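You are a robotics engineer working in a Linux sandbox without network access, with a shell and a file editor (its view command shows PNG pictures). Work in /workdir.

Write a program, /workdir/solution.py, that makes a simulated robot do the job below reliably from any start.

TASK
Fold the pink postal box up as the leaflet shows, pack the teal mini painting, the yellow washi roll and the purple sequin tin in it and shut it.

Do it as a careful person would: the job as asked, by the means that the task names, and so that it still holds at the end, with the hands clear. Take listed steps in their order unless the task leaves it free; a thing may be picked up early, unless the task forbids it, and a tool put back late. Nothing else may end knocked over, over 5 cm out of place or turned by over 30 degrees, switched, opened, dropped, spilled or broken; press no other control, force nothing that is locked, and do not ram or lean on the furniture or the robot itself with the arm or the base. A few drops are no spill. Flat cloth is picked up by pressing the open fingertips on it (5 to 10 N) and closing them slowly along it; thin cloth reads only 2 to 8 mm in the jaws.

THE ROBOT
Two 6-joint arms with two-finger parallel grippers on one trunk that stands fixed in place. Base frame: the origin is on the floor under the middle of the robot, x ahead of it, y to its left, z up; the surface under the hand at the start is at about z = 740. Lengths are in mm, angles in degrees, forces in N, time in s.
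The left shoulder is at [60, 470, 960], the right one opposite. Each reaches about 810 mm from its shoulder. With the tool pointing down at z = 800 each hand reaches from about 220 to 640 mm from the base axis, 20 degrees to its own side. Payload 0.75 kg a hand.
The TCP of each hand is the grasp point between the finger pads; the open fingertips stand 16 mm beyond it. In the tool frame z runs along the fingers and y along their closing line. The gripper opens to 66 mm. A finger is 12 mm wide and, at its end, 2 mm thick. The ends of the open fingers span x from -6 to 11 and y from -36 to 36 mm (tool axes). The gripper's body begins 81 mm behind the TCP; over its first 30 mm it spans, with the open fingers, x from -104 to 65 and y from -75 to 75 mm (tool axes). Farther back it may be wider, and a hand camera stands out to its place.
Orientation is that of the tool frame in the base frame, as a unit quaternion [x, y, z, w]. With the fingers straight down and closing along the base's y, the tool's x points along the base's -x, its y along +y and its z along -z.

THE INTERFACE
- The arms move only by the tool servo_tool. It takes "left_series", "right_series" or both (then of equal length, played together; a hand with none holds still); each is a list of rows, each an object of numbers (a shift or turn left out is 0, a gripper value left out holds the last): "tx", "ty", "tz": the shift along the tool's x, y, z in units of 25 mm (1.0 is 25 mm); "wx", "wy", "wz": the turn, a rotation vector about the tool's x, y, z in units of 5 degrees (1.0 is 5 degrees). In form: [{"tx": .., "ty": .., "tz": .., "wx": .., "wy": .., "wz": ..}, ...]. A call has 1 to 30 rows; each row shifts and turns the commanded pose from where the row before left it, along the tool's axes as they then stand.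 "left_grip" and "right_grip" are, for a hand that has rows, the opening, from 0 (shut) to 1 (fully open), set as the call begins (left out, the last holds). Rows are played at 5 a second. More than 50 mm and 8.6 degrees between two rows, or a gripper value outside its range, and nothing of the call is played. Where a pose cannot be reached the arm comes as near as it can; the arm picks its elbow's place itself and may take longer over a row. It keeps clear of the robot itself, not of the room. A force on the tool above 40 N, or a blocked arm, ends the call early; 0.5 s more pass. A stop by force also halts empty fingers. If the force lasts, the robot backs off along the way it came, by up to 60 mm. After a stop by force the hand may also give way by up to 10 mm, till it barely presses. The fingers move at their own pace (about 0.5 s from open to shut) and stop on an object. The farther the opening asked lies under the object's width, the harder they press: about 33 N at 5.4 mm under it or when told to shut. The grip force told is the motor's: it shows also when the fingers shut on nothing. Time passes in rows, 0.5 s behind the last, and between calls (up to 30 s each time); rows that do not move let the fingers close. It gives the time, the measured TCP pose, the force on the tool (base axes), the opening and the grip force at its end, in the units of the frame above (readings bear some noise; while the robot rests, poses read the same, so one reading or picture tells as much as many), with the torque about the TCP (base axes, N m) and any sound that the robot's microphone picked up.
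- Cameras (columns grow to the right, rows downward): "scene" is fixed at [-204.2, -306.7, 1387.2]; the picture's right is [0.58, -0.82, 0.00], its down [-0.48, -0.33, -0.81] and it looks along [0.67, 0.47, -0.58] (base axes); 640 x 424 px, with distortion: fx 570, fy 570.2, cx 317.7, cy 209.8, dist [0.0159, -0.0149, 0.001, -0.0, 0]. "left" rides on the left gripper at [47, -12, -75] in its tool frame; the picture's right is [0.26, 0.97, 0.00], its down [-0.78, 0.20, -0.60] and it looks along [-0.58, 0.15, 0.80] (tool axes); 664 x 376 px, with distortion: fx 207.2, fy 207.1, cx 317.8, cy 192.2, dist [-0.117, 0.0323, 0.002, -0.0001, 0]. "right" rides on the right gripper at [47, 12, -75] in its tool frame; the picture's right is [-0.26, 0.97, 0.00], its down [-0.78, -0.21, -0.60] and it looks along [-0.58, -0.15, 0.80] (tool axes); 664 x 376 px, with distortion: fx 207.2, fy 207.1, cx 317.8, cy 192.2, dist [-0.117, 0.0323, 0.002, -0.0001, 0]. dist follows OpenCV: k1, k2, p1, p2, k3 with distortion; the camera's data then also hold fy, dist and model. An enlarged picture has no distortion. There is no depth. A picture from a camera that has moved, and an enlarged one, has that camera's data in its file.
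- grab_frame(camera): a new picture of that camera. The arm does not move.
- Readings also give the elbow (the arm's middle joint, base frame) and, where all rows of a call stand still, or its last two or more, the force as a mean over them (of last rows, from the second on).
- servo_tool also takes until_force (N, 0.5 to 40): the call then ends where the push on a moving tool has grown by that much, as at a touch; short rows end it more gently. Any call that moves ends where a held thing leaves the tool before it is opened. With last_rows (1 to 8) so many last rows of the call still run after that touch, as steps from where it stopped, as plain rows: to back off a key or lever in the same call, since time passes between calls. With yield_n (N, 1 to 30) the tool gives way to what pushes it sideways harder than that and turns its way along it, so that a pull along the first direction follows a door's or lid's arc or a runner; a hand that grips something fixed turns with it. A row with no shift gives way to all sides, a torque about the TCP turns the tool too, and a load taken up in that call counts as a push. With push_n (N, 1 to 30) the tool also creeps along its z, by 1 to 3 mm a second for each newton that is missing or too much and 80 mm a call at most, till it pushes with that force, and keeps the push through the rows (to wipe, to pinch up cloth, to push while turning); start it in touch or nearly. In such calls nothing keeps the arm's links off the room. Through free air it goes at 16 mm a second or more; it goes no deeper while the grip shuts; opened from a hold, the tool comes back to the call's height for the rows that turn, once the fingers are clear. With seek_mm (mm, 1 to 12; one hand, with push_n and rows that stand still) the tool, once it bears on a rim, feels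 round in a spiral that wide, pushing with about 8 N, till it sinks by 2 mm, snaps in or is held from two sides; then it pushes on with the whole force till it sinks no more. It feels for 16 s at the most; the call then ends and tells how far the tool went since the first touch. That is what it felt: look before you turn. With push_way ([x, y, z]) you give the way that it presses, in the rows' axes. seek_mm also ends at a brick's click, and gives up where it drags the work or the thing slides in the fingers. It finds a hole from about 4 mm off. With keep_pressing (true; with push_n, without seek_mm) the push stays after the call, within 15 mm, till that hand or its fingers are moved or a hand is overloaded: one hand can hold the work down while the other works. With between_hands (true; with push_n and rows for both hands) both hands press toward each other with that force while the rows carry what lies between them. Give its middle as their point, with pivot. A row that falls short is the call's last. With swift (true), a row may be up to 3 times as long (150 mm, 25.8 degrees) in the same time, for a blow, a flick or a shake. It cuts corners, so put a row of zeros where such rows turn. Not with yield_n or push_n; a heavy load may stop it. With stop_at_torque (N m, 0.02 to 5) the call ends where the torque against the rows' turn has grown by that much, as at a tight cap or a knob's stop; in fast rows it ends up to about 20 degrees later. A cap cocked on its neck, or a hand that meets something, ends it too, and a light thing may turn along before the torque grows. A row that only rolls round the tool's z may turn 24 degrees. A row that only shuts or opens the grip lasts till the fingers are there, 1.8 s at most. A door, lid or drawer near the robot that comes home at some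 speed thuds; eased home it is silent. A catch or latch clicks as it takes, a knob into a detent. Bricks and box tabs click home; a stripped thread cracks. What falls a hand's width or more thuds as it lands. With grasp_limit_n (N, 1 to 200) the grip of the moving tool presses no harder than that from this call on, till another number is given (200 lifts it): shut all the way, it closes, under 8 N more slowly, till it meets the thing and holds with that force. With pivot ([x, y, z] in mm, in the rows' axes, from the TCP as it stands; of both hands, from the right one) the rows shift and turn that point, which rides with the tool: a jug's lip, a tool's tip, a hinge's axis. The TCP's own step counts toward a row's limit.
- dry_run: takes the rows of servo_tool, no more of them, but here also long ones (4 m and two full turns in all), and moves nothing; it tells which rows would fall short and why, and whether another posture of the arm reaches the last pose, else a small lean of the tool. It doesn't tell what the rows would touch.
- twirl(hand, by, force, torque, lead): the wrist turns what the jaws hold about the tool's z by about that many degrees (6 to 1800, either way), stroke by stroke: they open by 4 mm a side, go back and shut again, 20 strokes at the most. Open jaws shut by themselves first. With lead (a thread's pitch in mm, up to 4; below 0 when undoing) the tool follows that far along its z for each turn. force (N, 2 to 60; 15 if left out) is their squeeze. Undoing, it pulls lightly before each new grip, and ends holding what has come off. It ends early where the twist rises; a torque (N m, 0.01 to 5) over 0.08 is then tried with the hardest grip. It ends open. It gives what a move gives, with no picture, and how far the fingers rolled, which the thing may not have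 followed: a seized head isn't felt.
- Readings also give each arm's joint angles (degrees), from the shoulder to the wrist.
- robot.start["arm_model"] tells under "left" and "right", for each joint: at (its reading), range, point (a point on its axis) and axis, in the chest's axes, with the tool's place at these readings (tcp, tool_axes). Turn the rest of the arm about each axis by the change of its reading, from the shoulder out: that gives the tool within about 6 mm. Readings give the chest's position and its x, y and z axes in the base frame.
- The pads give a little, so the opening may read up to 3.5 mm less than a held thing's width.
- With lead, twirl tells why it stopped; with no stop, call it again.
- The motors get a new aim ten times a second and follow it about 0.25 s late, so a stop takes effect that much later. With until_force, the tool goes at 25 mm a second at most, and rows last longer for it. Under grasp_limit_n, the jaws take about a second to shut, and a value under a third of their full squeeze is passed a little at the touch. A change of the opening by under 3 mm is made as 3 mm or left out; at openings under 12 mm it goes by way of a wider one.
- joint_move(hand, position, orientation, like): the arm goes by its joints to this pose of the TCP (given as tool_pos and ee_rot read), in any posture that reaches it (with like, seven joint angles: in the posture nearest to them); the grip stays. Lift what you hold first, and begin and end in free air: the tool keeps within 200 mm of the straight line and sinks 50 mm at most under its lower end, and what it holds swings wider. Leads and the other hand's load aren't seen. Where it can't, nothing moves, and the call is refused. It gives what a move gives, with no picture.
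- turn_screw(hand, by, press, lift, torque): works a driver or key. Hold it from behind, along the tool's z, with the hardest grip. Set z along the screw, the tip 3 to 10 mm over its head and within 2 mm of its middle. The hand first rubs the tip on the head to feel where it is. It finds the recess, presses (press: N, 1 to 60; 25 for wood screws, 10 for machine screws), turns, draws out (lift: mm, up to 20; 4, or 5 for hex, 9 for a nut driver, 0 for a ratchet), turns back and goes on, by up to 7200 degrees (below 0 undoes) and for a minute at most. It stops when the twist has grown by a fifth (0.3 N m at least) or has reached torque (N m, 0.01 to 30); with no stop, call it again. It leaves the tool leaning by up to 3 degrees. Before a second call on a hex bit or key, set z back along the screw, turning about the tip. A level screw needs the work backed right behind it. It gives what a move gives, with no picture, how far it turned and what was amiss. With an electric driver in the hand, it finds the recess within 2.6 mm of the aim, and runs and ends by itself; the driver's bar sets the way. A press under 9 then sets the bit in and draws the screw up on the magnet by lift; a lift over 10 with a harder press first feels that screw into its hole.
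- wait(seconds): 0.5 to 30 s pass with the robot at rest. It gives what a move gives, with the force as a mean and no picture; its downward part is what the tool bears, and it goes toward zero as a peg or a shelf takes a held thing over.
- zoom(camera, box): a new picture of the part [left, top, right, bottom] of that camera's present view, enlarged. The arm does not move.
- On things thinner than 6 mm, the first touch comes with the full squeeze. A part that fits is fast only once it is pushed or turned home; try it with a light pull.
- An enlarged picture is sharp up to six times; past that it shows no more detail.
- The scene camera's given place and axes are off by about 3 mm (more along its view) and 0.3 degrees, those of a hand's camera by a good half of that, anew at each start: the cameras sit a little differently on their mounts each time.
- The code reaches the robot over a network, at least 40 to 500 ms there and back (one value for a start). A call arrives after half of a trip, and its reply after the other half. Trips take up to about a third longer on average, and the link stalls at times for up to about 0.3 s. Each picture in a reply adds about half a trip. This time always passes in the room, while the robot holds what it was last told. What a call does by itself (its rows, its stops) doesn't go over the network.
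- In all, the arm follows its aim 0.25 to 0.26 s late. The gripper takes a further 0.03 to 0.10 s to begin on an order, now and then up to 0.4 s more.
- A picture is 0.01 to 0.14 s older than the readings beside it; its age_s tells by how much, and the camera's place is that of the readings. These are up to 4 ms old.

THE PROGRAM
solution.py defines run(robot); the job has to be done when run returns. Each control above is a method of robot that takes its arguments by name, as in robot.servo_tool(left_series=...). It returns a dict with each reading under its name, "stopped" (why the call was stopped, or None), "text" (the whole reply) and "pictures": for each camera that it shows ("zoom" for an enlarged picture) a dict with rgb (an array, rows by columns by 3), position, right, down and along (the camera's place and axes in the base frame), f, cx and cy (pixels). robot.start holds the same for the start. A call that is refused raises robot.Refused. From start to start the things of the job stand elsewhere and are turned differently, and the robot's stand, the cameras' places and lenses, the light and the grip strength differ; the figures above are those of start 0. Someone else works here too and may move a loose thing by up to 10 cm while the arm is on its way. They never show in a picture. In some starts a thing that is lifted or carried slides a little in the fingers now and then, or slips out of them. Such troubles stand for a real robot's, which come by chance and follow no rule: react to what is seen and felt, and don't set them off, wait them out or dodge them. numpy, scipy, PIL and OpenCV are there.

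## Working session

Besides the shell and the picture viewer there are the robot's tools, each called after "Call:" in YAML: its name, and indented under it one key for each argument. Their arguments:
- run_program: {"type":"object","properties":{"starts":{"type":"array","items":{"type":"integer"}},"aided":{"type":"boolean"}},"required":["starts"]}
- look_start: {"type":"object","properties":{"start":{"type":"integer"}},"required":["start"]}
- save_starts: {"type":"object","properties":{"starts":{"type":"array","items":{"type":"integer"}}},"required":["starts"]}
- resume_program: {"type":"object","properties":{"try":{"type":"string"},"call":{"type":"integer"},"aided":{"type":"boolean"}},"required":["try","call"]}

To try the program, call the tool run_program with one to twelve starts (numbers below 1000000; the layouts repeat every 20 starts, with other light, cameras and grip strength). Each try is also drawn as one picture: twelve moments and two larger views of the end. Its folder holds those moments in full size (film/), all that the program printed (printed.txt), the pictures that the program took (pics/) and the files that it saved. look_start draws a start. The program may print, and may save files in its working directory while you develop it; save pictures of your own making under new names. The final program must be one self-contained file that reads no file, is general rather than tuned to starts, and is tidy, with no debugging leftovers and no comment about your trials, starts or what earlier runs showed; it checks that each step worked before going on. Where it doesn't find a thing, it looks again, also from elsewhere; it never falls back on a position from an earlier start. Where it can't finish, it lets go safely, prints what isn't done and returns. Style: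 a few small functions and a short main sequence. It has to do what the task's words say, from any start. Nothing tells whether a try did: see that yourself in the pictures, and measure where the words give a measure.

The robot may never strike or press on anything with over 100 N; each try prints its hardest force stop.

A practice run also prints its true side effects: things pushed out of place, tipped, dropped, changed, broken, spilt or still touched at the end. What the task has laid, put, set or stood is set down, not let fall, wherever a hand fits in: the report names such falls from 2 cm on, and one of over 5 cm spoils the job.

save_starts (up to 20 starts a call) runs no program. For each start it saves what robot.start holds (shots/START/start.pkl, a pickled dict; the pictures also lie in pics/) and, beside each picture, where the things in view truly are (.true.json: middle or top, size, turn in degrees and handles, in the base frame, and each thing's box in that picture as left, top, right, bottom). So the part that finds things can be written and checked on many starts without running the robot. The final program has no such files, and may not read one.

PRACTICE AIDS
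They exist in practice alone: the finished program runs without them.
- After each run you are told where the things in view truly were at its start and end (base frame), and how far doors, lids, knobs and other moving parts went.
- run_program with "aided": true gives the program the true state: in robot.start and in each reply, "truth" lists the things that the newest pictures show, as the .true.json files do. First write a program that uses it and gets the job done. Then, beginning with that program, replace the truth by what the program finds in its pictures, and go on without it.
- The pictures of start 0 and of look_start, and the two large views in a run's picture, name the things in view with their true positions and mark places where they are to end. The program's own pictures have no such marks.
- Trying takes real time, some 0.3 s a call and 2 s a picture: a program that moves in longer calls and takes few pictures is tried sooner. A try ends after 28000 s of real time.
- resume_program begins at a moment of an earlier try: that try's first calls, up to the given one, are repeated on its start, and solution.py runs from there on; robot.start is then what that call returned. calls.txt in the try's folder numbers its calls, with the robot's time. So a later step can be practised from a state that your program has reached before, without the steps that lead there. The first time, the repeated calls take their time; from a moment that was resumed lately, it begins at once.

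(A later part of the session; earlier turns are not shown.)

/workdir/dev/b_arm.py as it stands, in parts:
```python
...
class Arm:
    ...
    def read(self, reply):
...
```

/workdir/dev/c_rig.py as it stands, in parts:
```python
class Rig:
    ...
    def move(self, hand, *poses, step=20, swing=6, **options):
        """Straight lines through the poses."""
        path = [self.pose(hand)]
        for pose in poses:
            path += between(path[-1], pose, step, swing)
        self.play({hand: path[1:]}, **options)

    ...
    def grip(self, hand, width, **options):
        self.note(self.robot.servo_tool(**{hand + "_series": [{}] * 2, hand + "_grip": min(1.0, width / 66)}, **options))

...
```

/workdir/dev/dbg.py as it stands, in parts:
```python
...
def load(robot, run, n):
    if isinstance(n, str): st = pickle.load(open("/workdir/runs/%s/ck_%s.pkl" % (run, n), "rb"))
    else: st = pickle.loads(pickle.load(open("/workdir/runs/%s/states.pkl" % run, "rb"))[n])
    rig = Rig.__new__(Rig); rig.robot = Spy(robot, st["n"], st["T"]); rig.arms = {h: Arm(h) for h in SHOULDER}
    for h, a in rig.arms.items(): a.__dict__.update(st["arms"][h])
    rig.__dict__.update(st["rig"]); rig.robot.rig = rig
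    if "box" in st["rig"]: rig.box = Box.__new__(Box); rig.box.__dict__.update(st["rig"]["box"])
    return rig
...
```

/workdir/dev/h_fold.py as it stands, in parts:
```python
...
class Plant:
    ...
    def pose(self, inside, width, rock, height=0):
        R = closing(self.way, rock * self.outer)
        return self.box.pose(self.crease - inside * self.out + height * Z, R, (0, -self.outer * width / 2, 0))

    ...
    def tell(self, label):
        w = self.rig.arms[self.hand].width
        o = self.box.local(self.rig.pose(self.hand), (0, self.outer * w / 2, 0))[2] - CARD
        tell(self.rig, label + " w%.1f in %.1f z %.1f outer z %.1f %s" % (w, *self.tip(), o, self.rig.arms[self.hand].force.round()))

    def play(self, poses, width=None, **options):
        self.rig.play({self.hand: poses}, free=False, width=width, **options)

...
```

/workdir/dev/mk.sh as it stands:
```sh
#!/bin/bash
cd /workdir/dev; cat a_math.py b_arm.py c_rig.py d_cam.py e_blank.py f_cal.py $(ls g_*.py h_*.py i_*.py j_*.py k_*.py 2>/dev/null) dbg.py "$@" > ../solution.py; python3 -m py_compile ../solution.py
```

```bash
cd /workdir/dev; cat d_cam.py e_blank.py f_cal.py g_box.py
```

```text
# ---------------------------------------------------------------- pictures

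class View:
    """A picture with its camera's pose."""

    def __init__(self, data):
        self.data, self.rgb = data, data["rgb"]
        self.place = V(*data["position"])
        self.axes = np.column_stack([data["right"], data["down"], data["along"]])
        self.focal, self.centre = V(data["f"], data.get("fy") or data["f"]), V(data["cx"], data["cy"])
        self.dist = np.zeros(5) if data.get("dist") is None else V(*data["dist"])
        self.maps = {}

    def at(self, place, axes):
        """The same picture with another pose of the camera."""
        other = View(self.data)
        other.place, other.axes, other.maps = place, axes, self.maps
        return other

    def nudged(self, x):
        return self.at(self.place + x[:3], turn(x[3:6]) @ self.axes)

    def project(self, points):
        """Pixels of points; NaN for points far outside the field of view."""
        d = (np.asarray(points, float) - self.place) @ self.axes
        depth = np.where(np.linalg.norm(d, axis=-1) < 2.6 * d[..., 2], d[..., 2], np.nan)
        x, y = d[..., 0] / depth, d[..., 1] / depth
        k1, k2, p1, p2, k3 = self.dist
        r2 = x * x + y * y
        gain = 1 + r2 * (k1 + r2 * (k2 + r2 * k3))
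        return self.centre + self.focal * np.stack([x * gain + 2 * p1 * x * y + p2 * (r2 + 2 * x * x),
                                                    y * gain + p1 * (r2 + 2 * y * y) + 2 * p2 * x * y], -1)

    def map(self, name):
        """Per-pixel measures: 'pink', 'board' and 'robot' (0 or 1), 'red' (red less green) and 'light'."""
        if not self.maps:
            r, g, b = cv2.GaussianBlur(self.rgb.astype(np.float32), (0, 0), 0.7).transpose(2, 0, 1)
            total = r + g + b + 10
            pink = ((r - g) / total > 0.06) & ((b - g) / total > -0.03) & ((b - r) / total < 0.03) & (total > 150)
            dark = cv2.morphologyEx(((total < 200) & ~pink).astype(np.uint8), cv2.MORPH_OPEN, np.ones((6, 6)))
            robot = cv2.dilate(dark, np.ones((3, 3))) > 0
            board = ((r - g) / total < 0.02) & ~robot
            self.maps.update(pink=pink.astype(np.float32), board=board.astype(np.float32),
                             robot=robot.astype(np.float32), red=np.where(robot, np.float32("nan"), r - g),
                             light=np.where(robot, np.float32("nan"), np.log(total)))
        return self.maps[name]


def sample(image, pixels):
    """The image's values at these pixels; NaN outside it."""
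    flat = np.nan_to_num(pixels.reshape(-1, 2), nan=-99).astype(np.float32)
    if not len(flat):
        return np.zeros(pixels.shape[:-1] + image.shape[2:], np.float32)
    grid = np.vstack([flat, np.zeros((-len(flat) % 512, 2), np.float32)]).reshape(-1, 512, 2)
    values = cv2.remap(image, grid[..., 0], grid[..., 1], cv2.INTER_LINEAR, borderValue=(np.nan,) * 4)
    return values.reshape(-1, *image.shape[2:])[:len(flat)].reshape(pixels.shape[:-1] + image.shape[2:])


# ----------------------------------------------------------- the flat blank

# Box frame: origin in the middle of the floor panel, on the board; x away from the robot, y toward the lid.
BOARD_Z, CARD = 748.0, 3.0
HALF_OUTLINE = [
    [(0, -211), (22, -211), (24, -214), (54.5, -214), (56.5, -211), (65.8, -211), (69, -137.5), (73, -137.5),
     (73, -126)],
    [(77, -123.2), (129.5, -123.2), (139.5, -103.3), (139.5, -63.7), (141.3, -63.7), (141.3, 63.7), (139.5, 63.7),
     (139.5, 103.3), (129.5, 123.2), (77, 123.2)],
    [(71.5, 126), (71.5, 137.2), (67.8, 137.2), (67.8, 143.7), (79, 146), (92.5, 154), (104, 167), (117, 186),
     (129, 211.5), (129, 229.2), (67.8, 253.3), (67.8, 260.2), (62.3, 260.2), (50.7, 322), (0, 322)]]


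def blank_outline():
    """Points on the flat blank's rim and the outward directions there."""
    points, normals = [], []
    for run in HALF_OUTLINE:
        for a, b in zip(run, run[1:]):
            a, b = V(*a, CARD), V(*b, CARD)
            length = np.linalg.norm(b - a)
            for s in np.linspace(2.5, length - 2.5, int(length / 4)) if length > 9 else []:
                for mirror in (V(1, 1, 1), V(-1, 1, 1)):
                    points.append((a + (b - a) * s / length) * mirror)
                    normals.append(np.cross((b - a) / length, Z) * mirror)
    return np.array(points), np.array(normals)


RIM, RIM_OUT = blank_outline()


def placed(points, spot):
    """Box-frame points in the base frame, for the box at spot = (x, y, yaw)."""
    return np.asarray(points, float) @ Rz(spot[2]).T + V(spot[0], spot[1], BOARD_Z)


def rim_score(view, spot):
    """How many rim points have pink inside and board outside."""
    inside = sample(view.map("pink"), view.project(placed(RIM - 8 * RIM_OUT, spot)))
    outside = sample(view.map("board"), view.project(placed(RIM + 8 * RIM_OUT, spot)))
    return np.nansum(inside * outside)


def rim_edges(view, spot, reach):
    """Finds the rim within reach pixels of where it should be: (rim points, their pixels, pixel normals)."""
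    here = view.project(placed(RIM, spot))
    along = view.project(placed(RIM + np.cross(Z, RIM_OUT), spot)) - here
    normal = along[:, ::-1] * V(1, -1) / np.linalg.norm(along, axis=1)[:, None]
    normal *= np.sign(np.sum(normal * (view.project(placed(RIM + RIM_OUT, spot)) - here), axis=1))[:, None]
    steps = np.arange(-reach - 2, reach + 2.1, 0.5)
    profile = sample(view.map("red"), here[:, None] + steps[None, :, None] * normal[:, None])
    fall = np.nan_to_num(profile[:, :-4] - profile[:, 4:])
    peak, row = fall[:, 1:-1].argmax(axis=1) + 1, np.arange(len(here))
    a, b, c = fall[row, peak - 1], fall[row, peak], fall[row, peak + 1]
    found = here + (steps[peak + 2] + 0.25 * (a - c) / np.minimum(a - 2 * b + c, -1e-3))[:, None] * normal
    good = ((b > 8) & (a > 0) & (c > 0) & (sample(view.map("pink"), found - 3 * normal) > 0.5)
            & (sample(view.map("board"), found + 5 * normal) > 0.5))
    return RIM[good], found[good], normal[good]


def fit_rim(model, x, spread, reaches=(14, 8, 5, 3, 3)):
    """Fits x, where model(x) gives views and a spot, to the rim; returns x and its covariance, or None."""
    for reach in reaches:
        views, spot = model(x)
        edges = [rim_edges(view, spot, reach) for view in views]
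        if sum(len(e[0]) for e in edges) < 40:
            return None

        def misfit(x):
            views, spot = model(x)
            return np.nan_to_num(np.concatenate(
                [np.sum((view.project(placed(points, spot)) - found) * normal, axis=1)
                 for view, (points, found, normal) in zip(views, edges)] + [x / spread]))

        fit = least_squares(misfit, x, loss="cauchy", f_scale=max(0.5, reach / 8))
        x = fit.x
    if np.mean(np.abs(fit.fun) < 1.2) < 0.7:
        return None
    return x, 0.25 * np.linalg.inv(fit.jac.T @ fit.jac)


def rough_spot(views):
    """The flat blank's place, from its outline laid over a top view."""
    xs, ys = np.arange(60, 820, 4.0), np.arange(-400, 800, 4.0)
    ground = np.stack([*np.meshgrid(xs, ys, indexing="ij"), np.full((len(xs), len(ys)), BOARD_Z + CARD)], -1)
    top = sum(np.nan_to_num(sample(view.map("pink") - view.map("board"), view.project(ground))) for view in views)
    half = np.vstack(HALF_OUTLINE)
    shape = np.column_stack([np.vstack([half, half[::-1] * V(-1, 1)]), np.zeros(2 * len(half))])
    best = (-np.inf, None)
    for yaw in np.arange(-20, 20.1, 1.0):
        mask = np.zeros((121, 191), np.float32)
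        cv2.fillPoly(mask, [np.round((shape @ Rz(yaw).T)[:, 1::-1] / 4 + (95, 60)).astype(np.int32)], 1.0)
        pattern = 2 * mask - cv2.dilate(mask, np.ones((11, 11)))
        match = cv2.filter2D(top.astype(np.float32), -1, pattern, borderType=cv2.BORDER_CONSTANT)
        i, j = np.unravel_index(match.argmax(), match.shape)
        best = max(best, (match[i, j], (xs[i], ys[j], yaw)))
    return V(*best[1])


def camera_fix(view, spot):
    """The shift and turn that put a hand camera where the blank's rim shows it to be."""
    guesses = [np.r_[0, 0, 0, view.axes @ V(a, b, c)]
               for a in range(-8, 9, 1) for b in range(-8, 9, 1) for c in (-4, 0, 4)]
    start = max(guesses, key=lambda x: rim_score(view.nudged(x), spot))
    return fit_rim(lambda x: ([view.nudged(x)], spot), start, V(30, 30, 30, 10, 10, 10))


# ------------------------------------------------------------- calibration

REST = {"left": (V(270, 490, 1080), DOWN), "right": (V(270, -400, 1080), DOWN)}


def pointing(heading, tilt, spin=0.0):
    """Tool axes: straight down and turned by spin, then tilted so that the fingers point toward heading."""
    return turn(tilt * V(sin(heading), -cos(heading), 0)) @ Rz(spin) @ DOWN


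def reachable(hand, pose, margin=6):
    q = inverse(hand, pose[0] - TIP * pose[1][:, 2], pose[1])
    return np.all(q > JOINT_LOW + margin) and np.all(q < JOINT_HIGH - margin) and q[2] > 30 and q[4] > 15


def find_blank(rig):
    """The blank's spot as the scene camera sees it, and the correction that fits that camera to the blank."""
    scene = View(rig.picture("scene"))
    rough = rough_spot([scene])
    fit = fit_rim(lambda x: ([scene], rough + x), np.zeros(3), V(30, 30, 10), (6, 4, 3))
    if fit is None:
        raise Failed("the flat box was not found")
    spot = rough + fit[0]
    corners = scene.project(placed([(x, y, 0) for x in (-150, 150) for y in (-220, 330)], spot))
    low, high = np.maximum(corners.min(axis=0), 0), np.minimum(corners.max(axis=0), scene.rgb.shape[1::-1])
    close = View(rig.zoom("scene", [*low, *high]))
    fit = fit_rim(lambda x: ([scene.nudged(x), close.nudged(x)], spot), np.zeros(6), V(3, 3, 3, 0.3, 0.3, 0.3), (4, 3))
    return spot, np.zeros(6) if fit is None else fit[0]


SURVEY = {"left": [(-70, 200, 110, -90, 10, -10), (20, 150, 80, -20, 15, -80), (30, 40, 80, -30, 20, -20),
                   (-40, -60, 90, -90, 35, -60), (-100, -60, 80, -80, 20, 30), (-110, 60, 100, -120, 30, -100),
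                   (-60, 60, 130, -70, 0, 50), (0, -100, 90, -70, 30, 0), (-30, 230, 80, -90, 30, -120)],
          "right": [(-70, -220, 110, 90, 15, 0), (10, -230, 80, 60, 30, 80), (-100, -150, 90, 90, 25, -20),
                    (-30, -150, 90, 90, 45, 120), (-40, -130, 110, 50, 25, 50), (-110, -200, 70, 110, 30, 60),
                    (20, -190, 100, 30, 35, 130), (-30, -80, 80, 80, 35, 10), (-100, 20, 90, 90, 40, 70)]}


def calibrate(rig, hand, spot):
    """Looks at the blank from several postures and works out where the hand truly is."""
    arm, sightings = rig.arms[hand], []
    for x, y, z, heading, tilt, spin in SURVEY[hand]:
        tip, R = placed((x, y, z), spot), pointing(heading, tilt, spin)
        nearer = unit((SHOULDER[hand] - tip) * V(1, 1, 0))
        tip[0] = max(tip[0], 310)
        pose = next(((tip + s * nearer, R) for s in range(0, 120, 10) if reachable(hand, (tip + s * nearer, R))), None)
        if pose is None:
            continue
        rig.move(hand, pose, step=30, swing=8)
        told = View(rig.picture(hand))
        view = arm.true_view(told)
        fix = camera_fix(view, spot)
        if fix is not None:
            sightings.append((arm.q, told, view.nudged(fix[0]), fix[1]))
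            if len(sightings) == 2:
                arm.calibrate(sightings)
    if len(sightings) < 5:
        raise Failed("the %s hand could not be calibrated" % hand)
    print(hand, len(sightings), arm.calibrate(sightings), arm.error)
    rig.move(hand, (rig.pose(hand)[0] + 100 * Z, rig.pose(hand)[1]), REST[hand], step=30, swing=8)


# ----------------------------------------------------------------- the box

def panel_table():
    """Each panel's parent, a point of its crease, the way it extends from there, and its outline, all lying flat."""
    def band(y0, x0, y1, x1):
        return [(-x0, y0), (x0, y0), (x1, y1), (-x1, y1)]

    panels = {"floor": (None, (0, 0), X, band(-66.5, 71.5, 66.5, 71.5)),
              "front": ("floor", (0, -66.5), -Y, band(-66.5, 73, -136.5, 73)),
              "top": ("front", (0, -136.5), -Y, band(-136.5, 69, -143.5, 69)),
              "inner": ("top", (0, -143.5), -Y, band(-143.5, 69, -211, 65.8)),
              "back": ("floor", (0, 66.5), Y, band(66.5, 71.5, 137.2, 71.5)),
              "lid": ("back", (0, 137.2), Y, band(137.2, 67.8, 260.2, 67.8)),
              "flap": ("lid", (0, 260.2), Y, band(260.2, 62.3, 322, 50.7))}
    for side, s in (("near", -1), ("far", 1)):
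        panels[side + " side"] = ("floor", (71.5 * s, 0), s * X, [(y * s, x) for x, y in band(71.5, 63.7, 141.3, 63.7)])
        panels[side + " wing"] = ("lid", (67.5 * s, 0), s * X, [(x * s, y) for x, y in np.roll(HALF_OUTLINE[2][3:11], 1, 0)])
        for end, e in ((" front ear", -1), (" back ear", 1)):
            outline = [(74.7, 63.5), (139.5, 63.5), (139.5, 103.3), (129.5, 123.2), (74.7, 123.2)]
            panels[side + end] = (side + " side", (0, 63.5 * e), e * Y, [(x * s, y * e) for x, y in outline])
    return panels


PANELS = panel_table()


class Box:
    """Where the box is and how far each crease is folded."""

    def __init__(self, spot, angles=None):
        self.spot, self.angles = V(*spot), {**dict.fromkeys(PANELS, 0.0), **(angles or {})}

    def folded(self, angles):
        return Box(self.spot, {**self.angles, **angles})

    def frame(self, name):
        """Shift and turn that take a panel's flat box coordinates to the base frame."""
        parent, crease, out, _ = PANELS[name]
        if parent is None:
            return V(*self.spot[:2], BOARD_Z), Rz(self.spot[2])
        shift, R = self.frame(parent)
        crease, fold = V(*crease, CARD / 2), turn(self.angles[name] * V(out[1], -out[0], 0))
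        return shift + R @ (crease - fold @ crease), R @ fold

    def at(self, point, name="floor"):
        shift, R = self.frame(name)
        return np.asarray(point, float) @ R.T + shift

    def pose(self, point, R, finger=(0, 0, 0)):
        """The hand's pose that puts a point of the tool (from between the fingertips) at a point of the box frame."""
        R = Rz(self.spot[2]) @ R
        return self.at(point) - R @ V(*finger), R

    def local(self, pose, finger=(0, 0, 0)):
        return (pose[0] + pose[1] @ V(*finger) - self.at((0, 0, 0))) @ Rz(self.spot[2])
```

```bash
cd /workdir/dev; cat h_fold.py dbg.py e21.py ld.py
```

```text
def closing(way, lean=0.0, tilt=0.0):
    """Tool axes: fingers down with y along way, then the tips swung by lean toward y and by tilt toward x."""
    return np.column_stack([np.cross(way, -Z), way, -Z]) @ Rx(-lean) @ Ry(tilt)


class Plant:
    """A hand with one fingertip planted beside a crease, so that the other finger can work the panel."""

    def __init__(self, rig, hand, name, along, way):
        self.rig, self.hand, self.box, self.way, self.name = rig, hand, rig.box, way, name
        _, crease, self.out, outline = PANELS[name]
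        self.crease = V(*crease, CARD) + along * np.abs(np.cross(self.out, Z))
        self.length = max((np.array(outline) - crease) @ self.out[:2])
        self.outer = way @ self.out

    def pose(self, inside, width, rock, height=0):
        R = closing(self.way, rock * self.outer)
        return self.box.pose(self.crease - inside * self.out + height * Z, R, (0, -self.outer * width / 2, 0))

    def tip(self):
        """How far inside the crease and how high above the card the planted fingertip is."""
        at = self.box.local(self.rig.pose(self.hand), (0, -self.outer * self.rig.arms[self.hand].width / 2, 0)) - self.crease
        return -at @ self.out, at[2]

    def tell(self, label):
        w = self.rig.arms[self.hand].width
        o = self.box.local(self.rig.pose(self.hand), (0, self.outer * w / 2, 0))[2] - CARD
        tell(self.rig, label + " w%.1f in %.1f z %.1f outer z %.1f %s" % (w, *self.tip(), o, self.rig.arms[self.hand].force.round()))

    def play(self, poses, width=None, **options):
        self.rig.play({self.hand: poses}, free=False, width=width, **options)

    def outer_height(self):
        return self.box.local(self.rig.pose(self.hand), (0, self.outer * 33, 0))[2] - self.crease[2]

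    def rock(self, inside, width, first, last, step=4.5):
        angles = np.linspace(first, last, int(abs(last - first) / step) + 2)[1:]
        self.play([self.pose(inside, width, a, 2 * sin(a)) for a in angles], press=np.interp(angles, (20, 38), (9, 3)))

    def edge_pose(self, gap, rock, height):
        """The open hand with the outer fingertip gap outside the flat panel's edge."""
        point = self.crease + (self.length + gap) * self.out + (height - CARD) * Z
        return self.box.pose(point, closing(self.way, rock * self.outer), (0, self.outer * 33, 0))

    def lift(self, angle=55, squeeze=7, lean=-2.0):
        self.rig.travel(self.hand, self.edge_pose(4, -6, 8), 840, width=66)
        self.play([self.edge_pose(4, -6, h) for h in (5, 2, 0, -1)], press=[0, 0, 0, 1]); self.tell("outer")
        self.crease[2] += self.outer_height() + CARD
        self.play([self.edge_pose(g, -6, 0) for g in (3, 1.5, 0, -1.5, -3, -4.5, -6)], press=2, way=-Z - 2 * self.out); self.tell("slid")
        inside = self.tip()[0] + 0.3
        self.play([self.pose(inside, 66, a, h) for a, h in ((-4.5, 2.2), (-3, 0.5), (lean, 0), (lean, 0))], press=[2, 2, 5, 9]); self.tell("press")
        inside = self.tip()[0]
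        self.play([self.pose(inside, 65, lean)] * 3, 0, grasp_limit_n=squeeze, press=9); self.tell("shut")
        w = self.rig.arms[self.hand].width
        for a, b, step in ((lean, 10, 2), (10, 30, 3), (30, angle, 3)):
            self.rock(inside, w, a, b, step); self.tell("rock")
            if self.rig.arms[self.hand].width < 55: raise Failed("lost")
        self.play([self.pose(inside, 66, angle, 3)] * 2 + [self.pose(inside - 3, 66, a, 4) for a in np.linspace(angle, 0, 10)], 66, grasp_limit_n=200)

    def held(self, radius, angle, rock, width=CARD):
        """The pose with the outer fingertip on the panel's outer face, at this distance from the crease."""
        point = (self.crease - CARD / 2 * Z + radius * (cos(angle) * self.out + sin(angle) * Z)
                 + CARD / 2 * (sin(angle) * self.out - cos(angle) * Z))
        return self.box.pose(point, closing(self.way, rock * self.outer), (0, self.outer * width / 2, 0))

    def pinch(self):
        rest = self.box.angles[self.name]
        inside = 66 - self.length * cos(rest) - 6
        self.rig.move(self.hand, self.pose(inside, 66, 0, 4)); self.tell("over")
        self.radius = self.length * (1 - sin(rest)) + 5
        self.play([self.pose(inside + 2, 66, 0, 3)] * 4, 0, grasp_limit_n=14); self.tell("shut")
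        self.play(between(self.pose(inside + 2, 66, 0, 3), self.held(self.radius, 90, 0), 5, 5), grasp_limit_n=200); self.tell("up")

    def overfold(self, angle):
        r = self.radius
        self.play([self.held(r, a, a - 90) for a in np.linspace(90, angle, 11)]); self.tell("rock")

    def unhand(self, first, last):
        r = self.radius
        self.play([self.held(r, a, a - 90) for a in np.linspace(first, last, 11)]); self.tell("back")
        self.play([self.held(r, last, last - 90)] * 2 + [self.held(r + s, last, last - 90) for s in (15, 35, 55)], 30)

    def flatten(self, first):
        r = self.radius
        for w, a, rock in ((7, first + 3, first - 92), (12, first + 7, first - 97), (18, first + 12, first - 107), (26, first + 18, first - 125)):
            self.play([self.held(r, a, rock, w)] * 2, w, press=8); self.tell("open")
        self.play([self.held(r, a, rock, 26) for a, rock in zip(np.linspace(first + 18, 180, 6), np.linspace(first - 125, 0, 6))], press=12); self.tell("push")
        self.play([self.held(r, a, 0, 26) for a in np.linspace(180, 110, 8)] + [self.held(r + 25, 100, 0, 26), self.held(r + 55, 95, 0, 26)], press=[8, 6, 4, 3, 2, 1, 0, 0, 0, 0])


import pickle, json, os, time
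np.set_printoptions(precision=1, suppress=True, linewidth=200)
import signal
T0 = time.time()
def watchdog():
    def stop(*a): raise SystemExit("watchdog: 60 s of computing without a call")
    try: signal.signal(signal.SIGVTALRM, stop); signal.setitimer(signal.ITIMER_VIRTUAL, 60)
    except ValueError: pass
class Spy:
    """Development wrapper: counts calls, keeps the truth."""
    def __init__(s, robot, n=0, T=None):
        s.r = robot; s.n = n; s.T = T or {}; s.start = robot.start; s.Refused = robot.Refused; s.see(robot.start); s.fresh=set()
    def see(s, r):
        t = r.get("truth") or []
        s.fresh=set()
        for t in (t if isinstance(t, list) else t.get("things", [])):
            k=t["name"].replace("pink postal box", "").strip() or "box"; s.T[k] = t; s.fresh.add(k)
    def __getattr__(s, name):
        def call(**kw):
            if "rig" in s.__dict__ and s.n not in STATES: STATES[s.n] = state_of(s.rig)
            s.n += 1
            if time.time() - T0 > 3000 or s.n > 2500: raise SystemExit("watchdog: too long")
            watchdog()
            r = getattr(s.r, name)(**kw); s.see(r)
            for l in r["text"].split("\n"):
                if any(w in l.lower() for w in ("sound", "heard", "short", "click", "microphone")): print("   [%d] %s" % (s.n, l[:200]))
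            return r
        return call
def true_box(T):
    b = np.array(T["box"]["centre"]); b[2] = 751
    for a, c in (("lid flap", "inner wall"), ("lid", "inner wall"), ("back wall", "inner wall")):
        if a in T and c in T:
            d = np.array(T[a]["pivot"]) - T[c]["pivot"]; return b, -np.degrees(np.arctan2(d[0], d[1]))
    return b, T["box"]["yaw"]
STATES = {}
def state_of(rig):
    return pickle.dumps({"arms": {h: dict(a.__dict__) for h, a in rig.arms.items()}, "n": rig.robot.n, "T": rig.robot.T,
          "rig": {k: (v.__dict__ if k == "box" else v) for k, v in rig.__dict__.items() if k not in ("arms", "robot", "reply")}})
def mark(rig, name): print("MARK", name, "call", rig.robot.n)
def load(robot, run, n):
    if isinstance(n, str): st = pickle.load(open("/workdir/runs/%s/ck_%s.pkl" % (run, n), "rb"))
    else: st = pickle.loads(pickle.load(open("/workdir/runs/%s/states.pkl" % run, "rb"))[n])
    rig = Rig.__new__(Rig); rig.robot = Spy(robot, st["n"], st["T"]); rig.arms = {h: Arm(h) for h in SHOULDER}
    for h, a in rig.arms.items(): a.__dict__.update(st["arms"][h])
    rig.__dict__.update(st["rig"]); rig.robot.rig = rig
    if "box" in st["rig"]: rig.box = Box.__new__(Box); rig.box.__dict__.update(st["rig"]["box"])
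    return rig
def fresh(robot):
    spy = Spy(robot); rig = Rig(spy); spy.rig = rig; return rig
def run(robot):
    import traceback
    rig = load(robot, *FROM) if FROM else fresh(robot)
    try: trial(rig)
    except Exception: print("".join(traceback.format_exc().splitlines(True)[-9:]))
    finally:
        STATES[rig.robot.n] = state_of(rig); pickle.dump(STATES, open("states.pkl", "wb")); print("END call", rig.robot.n, "real %.0f s" % (time.time() - T0))
SHORT = {"left side": "Ln", "right side": "Rf", "left front ear": "efn", "right front ear": "eff", "left back ear": "ebn", "right back ear": "ebf",
         "front wall": "F", "wall top": "T", "inner wall": "I", "back wall": "B", "lid": "Lid", "left lid wing": "wn", "right lid wing": "wf", "lid flap": "flap"}
SNAPS = []
def snap(rig, label, at=None, r=170, keep=True):
    """Zoomed scene picture, with the true state printed."""
    sp = rig.robot; T = sp.T
    if not hasattr(rig, "scene0"): rig.scene0 = dict(rig.picture("scene"), rgb=None)
    v = View(rig.scene0); c = V(*T["box"]["centre"]) + (V(0, 0, 40) if at is None else V(*at))
    u = v.project(c); s = r * v.focal[0] / np.linalg.norm(c - v.place)
    z = rig.zoom("scene", [max(0, u[0] - s), max(0, u[1] - s * .66), min(640, u[0] + s), min(424, u[1] + s * .66)])
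    tell(rig, label)
    im = np.ascontiguousarray(z["rgb"][..., ::-1]); cv2.putText(im, label, (5, 22), 0, .7, (0, 255, 255), 2)
    if keep: SNAPS.append(cv2.resize(im, (480, 317), interpolation=cv2.INTER_AREA)); sheet()
def snap_hand(rig, hand, label=""):
    im = np.ascontiguousarray(rig.picture(hand)["rgb"][..., ::-1]); cv2.putText(im, label, (5, 22), 0, .7, (0, 255, 255), 2)
    SNAPS.append(cv2.resize(im, (480, 317), interpolation=cv2.INTER_AREA)); sheet()
def sheet():
    n = 3 if len(SNAPS) <= 9 else 4
    ims = SNAPS + [SNAPS[0] * 0] * (-len(SNAPS) % n)
    cv2.imwrite("sheet.png", np.vstack([np.hstack(ims[i:i + n]) for i in range(0, len(ims), n)]))

_play = Rig.play
def play_saved(self, *a, **k):
    STATES[self.robot.n] = state_of(self); return _play(self, *a, **k)
Rig.play = play_saved

TRUE_NAME = {"near side": "left side", "far side": "right side", "near front ear": "left front ear", "far front ear": "right front ear", "near back ear": "left back ear",
             "far back ear": "right back ear", "front": "front wall", "top": "wall top", "inner": "inner wall", "back": "back wall", "lid": "lid", "flap": "lid flap",
             "near wing": "left lid wing", "far wing": "right lid wing"}
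def truth(rig, look=True):
    """The true box in the program's own frame."""
    if look: rig.picture("scene")
    sp = rig.robot; T = sp.T
    angles = {k: T[t]["now"] for k, t in TRUE_NAME.items() if t in T}
    def res(x):
        b = Box(x, angles); r = list(b.at((0, 0, 0))[:2] - T["box"]["centre"][:2]) + [x[2] - T["box"]["yaw"]]
        for k, t in TRUE_NAME.items():
            if t in sp.fresh and k in ("front", "top", "inner", "back", "lid", "flap", "near side", "far side"):
                r += list(b.at((*PANELS[k][1], 1.5), k)[:2] - T[t]["pivot"][:2])
        return r
    x = least_squares(res, V(*T["box"]["centre"][:2], T["box"]["yaw"])).x
    if "shift3" not in rig.__dict__: rig.shift3 = rig.spot - x
    return Box(x + rig.shift3, angles)
def tell(rig, label, hand=None, finger=(0, 0, 0)):
    sp = rig.robot; T = sp.T; b = T["box"]
    print("[%d] %s | %d %d %d y%d t%d |" % (sp.n, label, *b["centre"], b["yaw"], b["tilt"]),
          " ".join("%s=%.0f%s" % (s_, T[k]["now"], "" if k in sp.fresh else "?") for k, s_ in SHORT.items() if k in T and abs(T[k]["now"]) > 1.5),
          *([] if hand is None else [rig.box.local(rig.pose(hand), finger), rig.arms[hand].force.round()]))

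def startup(rig):
    for h in REST: rig.swing(h,REST[h])
    rig.spot,rig.fix=find_blank(rig)
    for h in REST: calibrate(rig,h,rig.spot)
    rig.box=truth(rig); print(rig.shift3); mark(rig,"cal")
FROM=("025_start8",43)
def trial(rig):
    for name,along,a2,way,goal in(("far side",78,20,X,139),("near side",78,20,X,139),("far wing",220,220,X,145)):
        p=Plant(rig,"left",name,along,way)
        if along!=a2: p.length=68
        p.lift(); rig.box=truth(rig); tell(rig,"rest")
        p=Plant(rig,"left",name,a2,way); p.pinch()
        if rig.robot.T[TRUE_NAME[name]]["now"]<70: snap_hand(rig,"left"); snap(rig,"x"); return
        p.overfold(goal)
        if along!=a2: p.unhand(goal,82)
        else: p.flatten(goal)
        rig.box=truth(rig); snap(rig,"rest",r=230,at=(0,60,30))
import glob
exec("".join(open('/workdir/dev/'+f).read() for f in "a_math.py b_arm.py c_rig.py d_cam.py e_blank.py f_cal.py".split()+sorted(f.split('/')[-1] for f in glob.glob('/workdir/dev/[g-k]_*.py'))+["dbg.py"]))
```

View /workdir/start0/pics/000_scene.png

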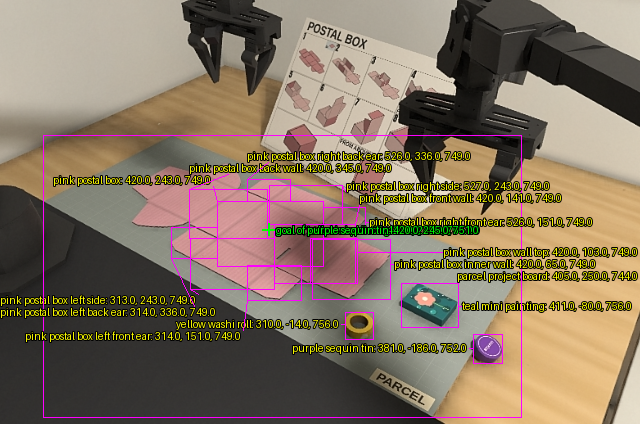

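View /workdir/start0/pics/000_left.png

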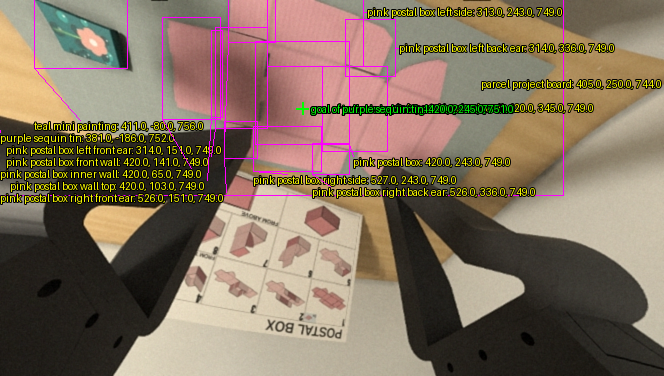

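```bash
cd /workdir; ls runs/040_start8 runs/040_start8/film; cat runs/040_start8/printed.txt | tail -40; cat dev/e22.py dev/e23.py; ls pics | head; python3 - <<'E'
import json
d=json.load(open('/workdir/shots/8/pics/000_scene.true.json'))
for t in (d if isinstance(d,list) else d['things']): print(json.dumps(t)[:420])
E
```

```text
runs/040_start8:
calls.txt
film
film.png
pics
printed.txt
sheet.png
solution.py
states.pkl

runs/040_start8/film:
00_79s.png
01_79s.png
02_79s.png
03_86s.png
04_92s.png
05_98s.png
06_98s.png
07_102s.png
08_108s.png
09_108s.png
10_108s.png
11_108s.png
[45] outer w65.7 in -6.9 z 2.6 outer z -3.8 [-4. -1.  9.] | 405 254 749 y0 t0 | 
[46] slid w65.9 in 2.8 z 3.8 outer z -3.5 [19. -3.  0.] | 402 254 749 y1 t0 | 
[47] press w65.4 in 2.8 z -1.6 outer z -4.2 [10. -3. 17.] | 402 254 749 y1 t0 | 
[48] shut w64.0 in 2.1 z -1.1 outer z -3.9 [ 6. -2. 11.] | 401 254 750 y1 t0 | 
[49] rock w63.8 in 3.1 z -2.3 outer z 8.1 [19. -4.  4.] | 400 254 749 y1 t0 | Rf=10
[50] rock w63.8 in 3.9 z -1.2 outer z 29.3 [14. -5. -2.] | 399 255 749 y1 t0 | Rf=29
[51] rock w63.6 in 4.6 z 1.1 outer z 52.0 [ 4. -2. 10.] | 399 254 750 y1 t0 | Rf=54 ebf=-2
[53] rest | 406 256 772 y1 t14 | Rf=13 ebf=-3
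[54] over w64.0 in -9.4 z 4.9 outer z 5.5 [-17.   7.   2.] | 416 200 772 y1 t13 | Rf=13 ebf=-3
[55] shut w63.6 in -9.2 z 4.4 outer z 4.6 [-10.   5.   4.] | 416 199 772 y1 t14 | Rf=13 ebf=-3
[56] up w63.3 in 36.5 z 51.0 outer z 49.6 [16. -6. -6.] | 370 201 818 y2 t13 | Rf=10 ebf=-2
[59] x | 370 201 818 y2 t13 | Rf=10 ebf=-2
END call 59 real 38 s
FROM=("029_start8",75)
def trial(rig):
    p=Plant(rig,"left","near wing",220,X); p.crease[2]-=.5
    def st(l): print(l,rig.robot.T["lid"]["centre"],np.round(p.tip(),1),rig.arms["left"].force.round()); return rig.robot.T["lid"]["centre"][2]>752
    i=p.tip()[0]
    for a0,a in((55,55),(55,40),(40,25),(25,10),(10,2)):
        p.play([p.pose(i,66,b,15) for b in np.linspace(a0,a,5)])
        if not st("back %d"%a): break
    else: return
    p.play([p.pose(i+10,66,a,60)]); rig.box=truth(rig); p=Plant(rig,"left","near wing",220,X); p.crease[2]-=.5
    for rock in(30,45,55):
        for N in(4,10,16):
            rig.move("left",p.pose(75,66,10,20),p.pose(75,66,10,3)); p.play([p.pose(75,66,10,0)]*2+[p.pose(75,66,b,2*sin(b)) for b in np.linspace(10,rock,8)],press=N); st("  press")
            p.play([p.pose(75,66,rock,h) for h in(5,15,25)])
            if st("rock %d N %d"%(rock,N)): break
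FROM=("025_start8",43)
def trial(rig):
    box=rig.box; R=closing(X); a=rig.arms["left"]
    rig.grip("left",0)
    rig.travel("left",box.pose((0,150,10),R),800)
    y=150
    for N in(4,10,16):
        for d in(40,-40):
            rig.play({"left":[box.pose((0,y+s,2.2),R) for s in np.linspace(0,d,12)]},free=False,press=N); y+=d; tell(rig,"N%d"%N,"left")
    rig.move("left",box.pose((0,y,20),R)); rig.grip("left",66); rig.box=truth(rig)
    p=Plant(rig,"left","flap",0,Y); rig.travel("left",p.pose(2,66,-1.8,6),800)
    p.play([p.pose(2,66,-1.8,h) for h in(3,0,-.7,-.7)],press=[0,0,4,10]); p.tell("press")
    for F in(3,5,7,9,12,15):
        p.play([p.pose(2,63.5,-1.8,-.7)]*5,0,press=10,grasp_limit_n=F); p.tell("F%d %.1f"%(F,rig.reply["left_grip_force"]))
{"name": "pink postal box", "centre": [405.0, 254.0, 749.0], "size": [143.0, 133.0, 3.0], "yaw": 0.0, "tilt": 0, "foot_top_z": [748.0, 751.0], "box": [275, 140, 345, 196]}
{"name": "teal mini painting", "centre": [356.0, -155.0, 756.0], "size": [50.0, 70.0, 16.0], "yaw": -39.0, "tilt": 0, "foot_top_z": [748.0, 763.0], "box": [275, 332, 320, 381]}
{"name": "pink postal box inside", "top": [405.0, 256.0, 751.0], "size": [116.0, 96.0], "yaw": 0.0}
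{"name": "yellow washi roll", "centre": [383.0, -64.0, 756.0], "size": [42.0, 42.0, 16.0], "yaw": -38.0, "tilt": 0, "foot_top_z": [748.0, 763.0], "box": [298, 294, 320, 318]}
{"name": "purple sequin tin", "centre": [522.0, -116.0, 756.0], "size": [39.0, 39.0, 16.0], "yaw": -164.0, "tilt": 0, "foot_top_z": [748.0, 763.0], "box": [376, 316, 397, 338]}
{"name": "pink postal box left side", "centre": [299.0, 254.0, 749.0], "moves": "turns", "axis": [-0.01, 1.0, 0.0], "pivot": [334.0, 254.0, 749.0], "now": -0.0, "shut_open": [90.0, 0.0], "box": [244, 146, 278, 198]}
{"name": "parcel project board", "centre": [390.0, 261.0, 744.0], "size": [840.0, 340.0, 8.0], "yaw": -90.0, "tilt": 0, "foot_top_z": [740.0, 748.0], "box": [225, 28, 411, 366]}
{"name": "pink postal box left front ear", "centre": [300.0, 161.0, 749.0], "handles": [[313.0, 139.0, 749.0]], "moves": "turns", "axis": [-1.0, -0.01, 0.0], "pivot": [299.0, 190.0, 749.0], "now": -0.0, "shut_open": [90.0, 0.0], "box": [247, 194, 278, 220]}
{"name": "pink postal box front wall", "centre": [406.0, 153.0, 749.0], "moves": "turns", "axis": [-1.0, -0.01, 0.0], "pivot": [406.0, 188.0, 749.0], "now": -0.0, "shut_open": [90.0, 0.0], "box": [278, 190, 350, 225]}
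{"name": "pink postal box wall top", "centre": [406.0, 114.0, 749.0], "moves": "turns", "axis": [-1.0, -0.01, 0.0], "pivot": [406.0, 118.0, 749.0], "now": 0.0, "shut_open": [90.0, 0.0], "box": [284, 220, 348, 227]}
{"name": "pink postal box inner wall", "centre": [407.0, 76.0, 749.0], "handles": [[407.0, 50.0, 749.0]], "moves": "turns", "axis": [-1.0, -0.01, 0.0], "pivot": [406.0, 111.0, 749.0], "now": 0.0, "shut_open": [90.0, 0.0], "box": [284, 222, 350, 257]}
{"name": "pink postal box left back ear", "centre": [298.0, 346.0, 749.0], "handles": [[311.0, 369.0, 749.0]], "moves": "turns", "axis": [1.0, 0.01, 0.0], "pivot": [298.0, 317.0, 749.0], "now": 0.0, "shut_open": [90.0, 0.0], "box": [245, 125, 274, 148]}
{"name": "pink postal box back wall", "centre": [405.0, 356.0, 749.0], "moves": "turns", "axis": [1.0, 0.01, 0.0], "pivot": [405.0, 321.0, 749.0], "now": -0.0, "shut_open": [90.0, 0.0], "box": [274, 116, 338, 145]}
{"name": "pink postal box right side", "centre": [512.0, 255.0, 749.0], "moves": "turns", "axis": [0.01, -1.0, 0.0], "pivot": [477.0, 255.0, 749.0], "now": -0.0, "shut_open": [90.0, 0.0], "box": [338, 139, 377, 190]}
{"name": "pink postal box right front ear", "centre": [513.0, 163.0, 749.0], "handles": [[509.0, 140.0, 749.0]], "moves": "turns", "axis": [-1.0, -0.01, 0.0], "pivot": [513.0, 192.0, 749.0], "now": -0.0, "shut_open": [90.0, 0.0], "box": [346, 187, 379, 214]}
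{"name": "pink postal box right back ear", "centre": [511.0, 348.0, 749.0], "handles": [[507.0, 370.0, 749.0]], "moves": "turns", "axis": [1.0, 0.01, 0.0], "pivot": [512.0, 318.0, 749.0], "now": 0.0, "shut_open": [90.0, 0.0], "box": [337, 119, 368, 142]}
```

```bash
cd /workdir/dev; python3 - <<'E'
s=open('h_fold.py').read()
s=s.replace("""        self.play([self.pose(inside, 66, angle, 3)] * 2 + [self.pose(inside - 3, 66, a, 4) for a in np.linspace(angle, 0, 10)], 66, grasp_limit_n=200)
""","""        self.play([self.pose(inside, 66, angle, 2)] * 2 + [self.pose(inside, 66, a, 2) for a in (50, 45, 40)], 66, grasp_limit_n=200); self.tell("open")
        self.play([self.pose(inside + h * 0.6, 66, 38, h) for h in (4, 8, 14, 22, 35)]); self.tell("out")
""")
s=s.replace("""        self.rig.move(self.hand, self.pose(inside, 66, 0, 4)); self.tell("over")""","""        self.rig.move(self.hand, self.pose(inside, 66, 0, 45), self.pose(inside, 66, 0, 4)); self.tell("over")""")
open('h_fold.py','w').write(s)
E
./mk.sh e21.py
```

```text
(no output)
```

Call:
resume_program:
  try: "025_start8"
  call: 43
  aided: true

```text
start 8: the program ran to its end; ended at 110 s after 17 calls; force stops 0; side effects: order box right back ear is still touched; picture: runs/041_start8/film.png
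truly, at the start (base frame, mm): pink postal box middle [405.0, 254.0, 749.0], turned 0.0 degrees; teal mini painting middle [356.0, -155.0, 756.0], turned -39.0 degrees; pink postal box inside top [405.0, 256.0, 751.0], turned 0.0 degrees; yellow washi roll middle [383.0, -64.0, 756.0], turned -38.0 degrees; purple sequin tin middle [522.0, -116.0, 756.0], turned -164.0 degrees; pink postal box left side middle [299.0, 254.0, 749.0], turned to -0.0 degrees (shut 90.0, open 0.0); parcel project board middle [390.0, 261.0, 744.0], turned -90.0 degrees; pink postal box left front ear middle [300.0, 161.0, 749.0], turned to -0.0 degrees (shut 90.0, open 0.0); pink postal box front wall middle [406.0, 153.0, 749.0], turned to -0.0 degrees (shut 90.0, open 0.0); pink postal box wall top middle [406.0, 114.0, 749.0], turned to 0.0 degrees (shut 90.0, open 0.0); pink postal box inner wall middle [407.0, 76.0, 749.0], turned to 0.0 degrees (shut 90.0, open 0.0); pink postal box left back ear middle [298.0, 346.0, 749.0], turned to 0.0 degrees (shut 90.0, open 0.0); pink postal box back wall middle [405.0, 356.0, 749.0], turned to -0.0 degrees (shut 90.0, open 0.0); pink postal box right side middle [512.0, 255.0, 749.0], turned to -0.0 degrees (shut 90.0, open 0.0); pink postal box right front ear middle [513.0, 163.0, 749.0], turned to -0.0 degrees (shut 90.0, open 0.0); pink postal box right back ear middle [511.0, 348.0, 749.0], turned to 0.0 degrees (shut 90.0, open 0.0)
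truly, at the end (base frame, mm): pink postal box middle [345.0, 199.0, 803.0], turned 1.0 degrees; teal mini painting middle [356.0, -155.0, 756.0], turned -39.0 degrees; pink postal box inside top [345.0, 200.0, 805.0], turned 1.0 degrees; yellow washi roll middle [383.0, -64.0, 756.0], turned -38.0 degrees; purple sequin tin middle [522.0, -116.0, 756.0], turned -164.0 degrees; pink postal box right back ear middle [448.0, 294.0, 790.0], turned to -2.1 degrees (shut 90.0, open 0.0); pink postal box right side middle [450.0, 201.0, 788.0], turned to 11.1 degrees (shut 90.0, open 0.0); parcel project board middle [390.0, 261.0, 744.0], turned -90.0 degrees; pink postal box back wall middle [343.0, 300.0, 806.0], turned to -1.5 degrees (shut 90.0, open 0.0); pink postal box right lid wing middle [431.0, 402.0, 788.0], turned to 0.6 degrees (shut 90.0, open 0.0); pink postal box lid middle [341.0, 397.0, 807.0], turned to -0.1 degrees (shut 90.0, open 0.0); pink postal box right front ear middle [452.0, 108.0, 785.0], turned to 1.3 degrees (shut 90.0, open 0.0); pink postal box front wall middle [347.0, 97.0, 800.0], turned to 0.5 degrees (shut 90.0, open 0.0); pink postal box left back ear middle [239.0, 289.0, 829.0], turned to 0.3 degrees (shut 90.0, open 0.0); pink postal box left side middle [241.0, 196.0, 826.0], turned to 0.2 degrees (shut 90.0, open 0.0); pink postal box left lid wing middle [251.0, 398.0, 826.0], turned to 0.5 degrees (shut 90.0, open 0.0)
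truly, parts that move: pink postal box left side turns from 90 (shut) to 0 (open) degrees: -0 at the start, -0 to 0.2 on the way, 0.2 at the end; pink postal box left front ear turns from 90 (shut) to 0 (open) degrees: -0 at the start, -0 to -0 on the way, -0 at the end; pink postal box front wall turns from 90 (shut) to 0 (open) degrees: -0 at the start, -0 to 0.5 on the way, 0.5 at the end; pink postal box wall top turns from 90 (shut) to 0 (open) degrees: 0 at the start, 0 to 0 on the way, 0 at the end; pink postal box inner wall turns from 90 (shut) to 0 (open) degrees: 0 at the start, 0 to 0 on the way, 0 at the end; pink postal box left back ear turns from 90 (shut) to 0 (open) degrees: 0 at the start, 0 to 0.3 on the way, 0.3 at the end; pink postal box back wall turns from 90 (shut) to 0 (open) degrees: -0 at the start, -1.5 to 0.5 on the way, -1.5 at the end; pink postal box right side turns from 90 (shut) to 0 (open) degrees: -0 at the start, -0.2 to 53.5 on the way, 11.1 at the end
[45] outer w65.9 in -8.8 z 2.6 outer z -3.5 [-14.   2.   4.] | 405 254 749 y0 t0 | 
[46] slid w65.9 in 2.8 z 3.7 outer z -3.5 [20. -3.  1.] | 402 254 749 y1 t0 | 
[47] press w65.4 in 2.5 z -1.7 outer z -4.1 [ 6. -2. 14.] | 402 254 749 y1 t0 | 
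[48] shut w64.2 in 1.8 z -1.4 outer z -3.9 [ 5. -2. 11.] | 402 254 750 y1 t0 | 
[49] rock w63.8 in 3.0 z -2.6 outer z 7.4 [19. -4.  4.] | 400 254 749 y1 t0 | Rf=10
[50] rock w63.8 in 3.5 z -1.7 outer z 29.3 [13. -5. -2.] | 399 254 749 y1 t0 | Rf=29
[51] rock w63.6 in 4.0 z 1.0 outer z 52.1 [ 3. -1. 10.] | 399 255 750 y2 t0 | Rf=54 ebf=-2
[52] open w64.0 in 4.0 z -0.6 outer z 39.5 [-3.  0. -7.] | 397 256 750 y0 t0 | Rf=38
[53] out w64.0 in 24.2 z 32.2 outer z 70.6 [12. -4. -7.] | 378 256 772 y0 t9 | Rf=27
[54] rest | 378 256 772 y0 t9 | Rf=28
[55] over w64.0 in -2.3 z 2.8 outer z 3.0 [-0. -1.  5.] | 380 199 769 y1 t12 | Rf=12 ebf=-2
[56] shut w63.6 in -0.2 z 2.5 outer z 2.1 [13. -5. -3.] | 379 199 769 y2 t13 | Rf=12 ebf=-2
[57] up w63.3 in 32.7 z 36.4 outer z 36.1 [14. -6. -7.] | 345 198 802 y1 t12 | Rf=11 ebf=-2
[60] x | 345 199 803 y1 t12 | Rf=11 ebf=-2
END call 60 real 46 s
```

```bash
cd /workdir/dev; cat > e24.py <<'E'
FROM=("041_start8",51)
def trial(rig):
    a=rig.arms["left"]
    def g(w,**k):
        rig.grip("left",w,**k); print(w,k,a.width,rig.reply["left_grip_force"],rig.robot.T["right side"]["now"])
    g(66); print(rig.reply["text"][:600])
    g(66,grasp_limit_n=200)
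    g(0,grasp_limit_n=200); g(66); g(66)
    g(60); g(66)
    g(0,grasp_limit_n=1); g(0); g(66)
    a=rig.arms["right"]
    for w in (62,63,63.4,63.8,64.2,64.8):
        rig.grip("right",40); rig.grip("right",w); w1=a.width; rig.grip("right",66); print(w,w1,a.width)
E
./mk.sh e24.py
```

```text
(no output)
```

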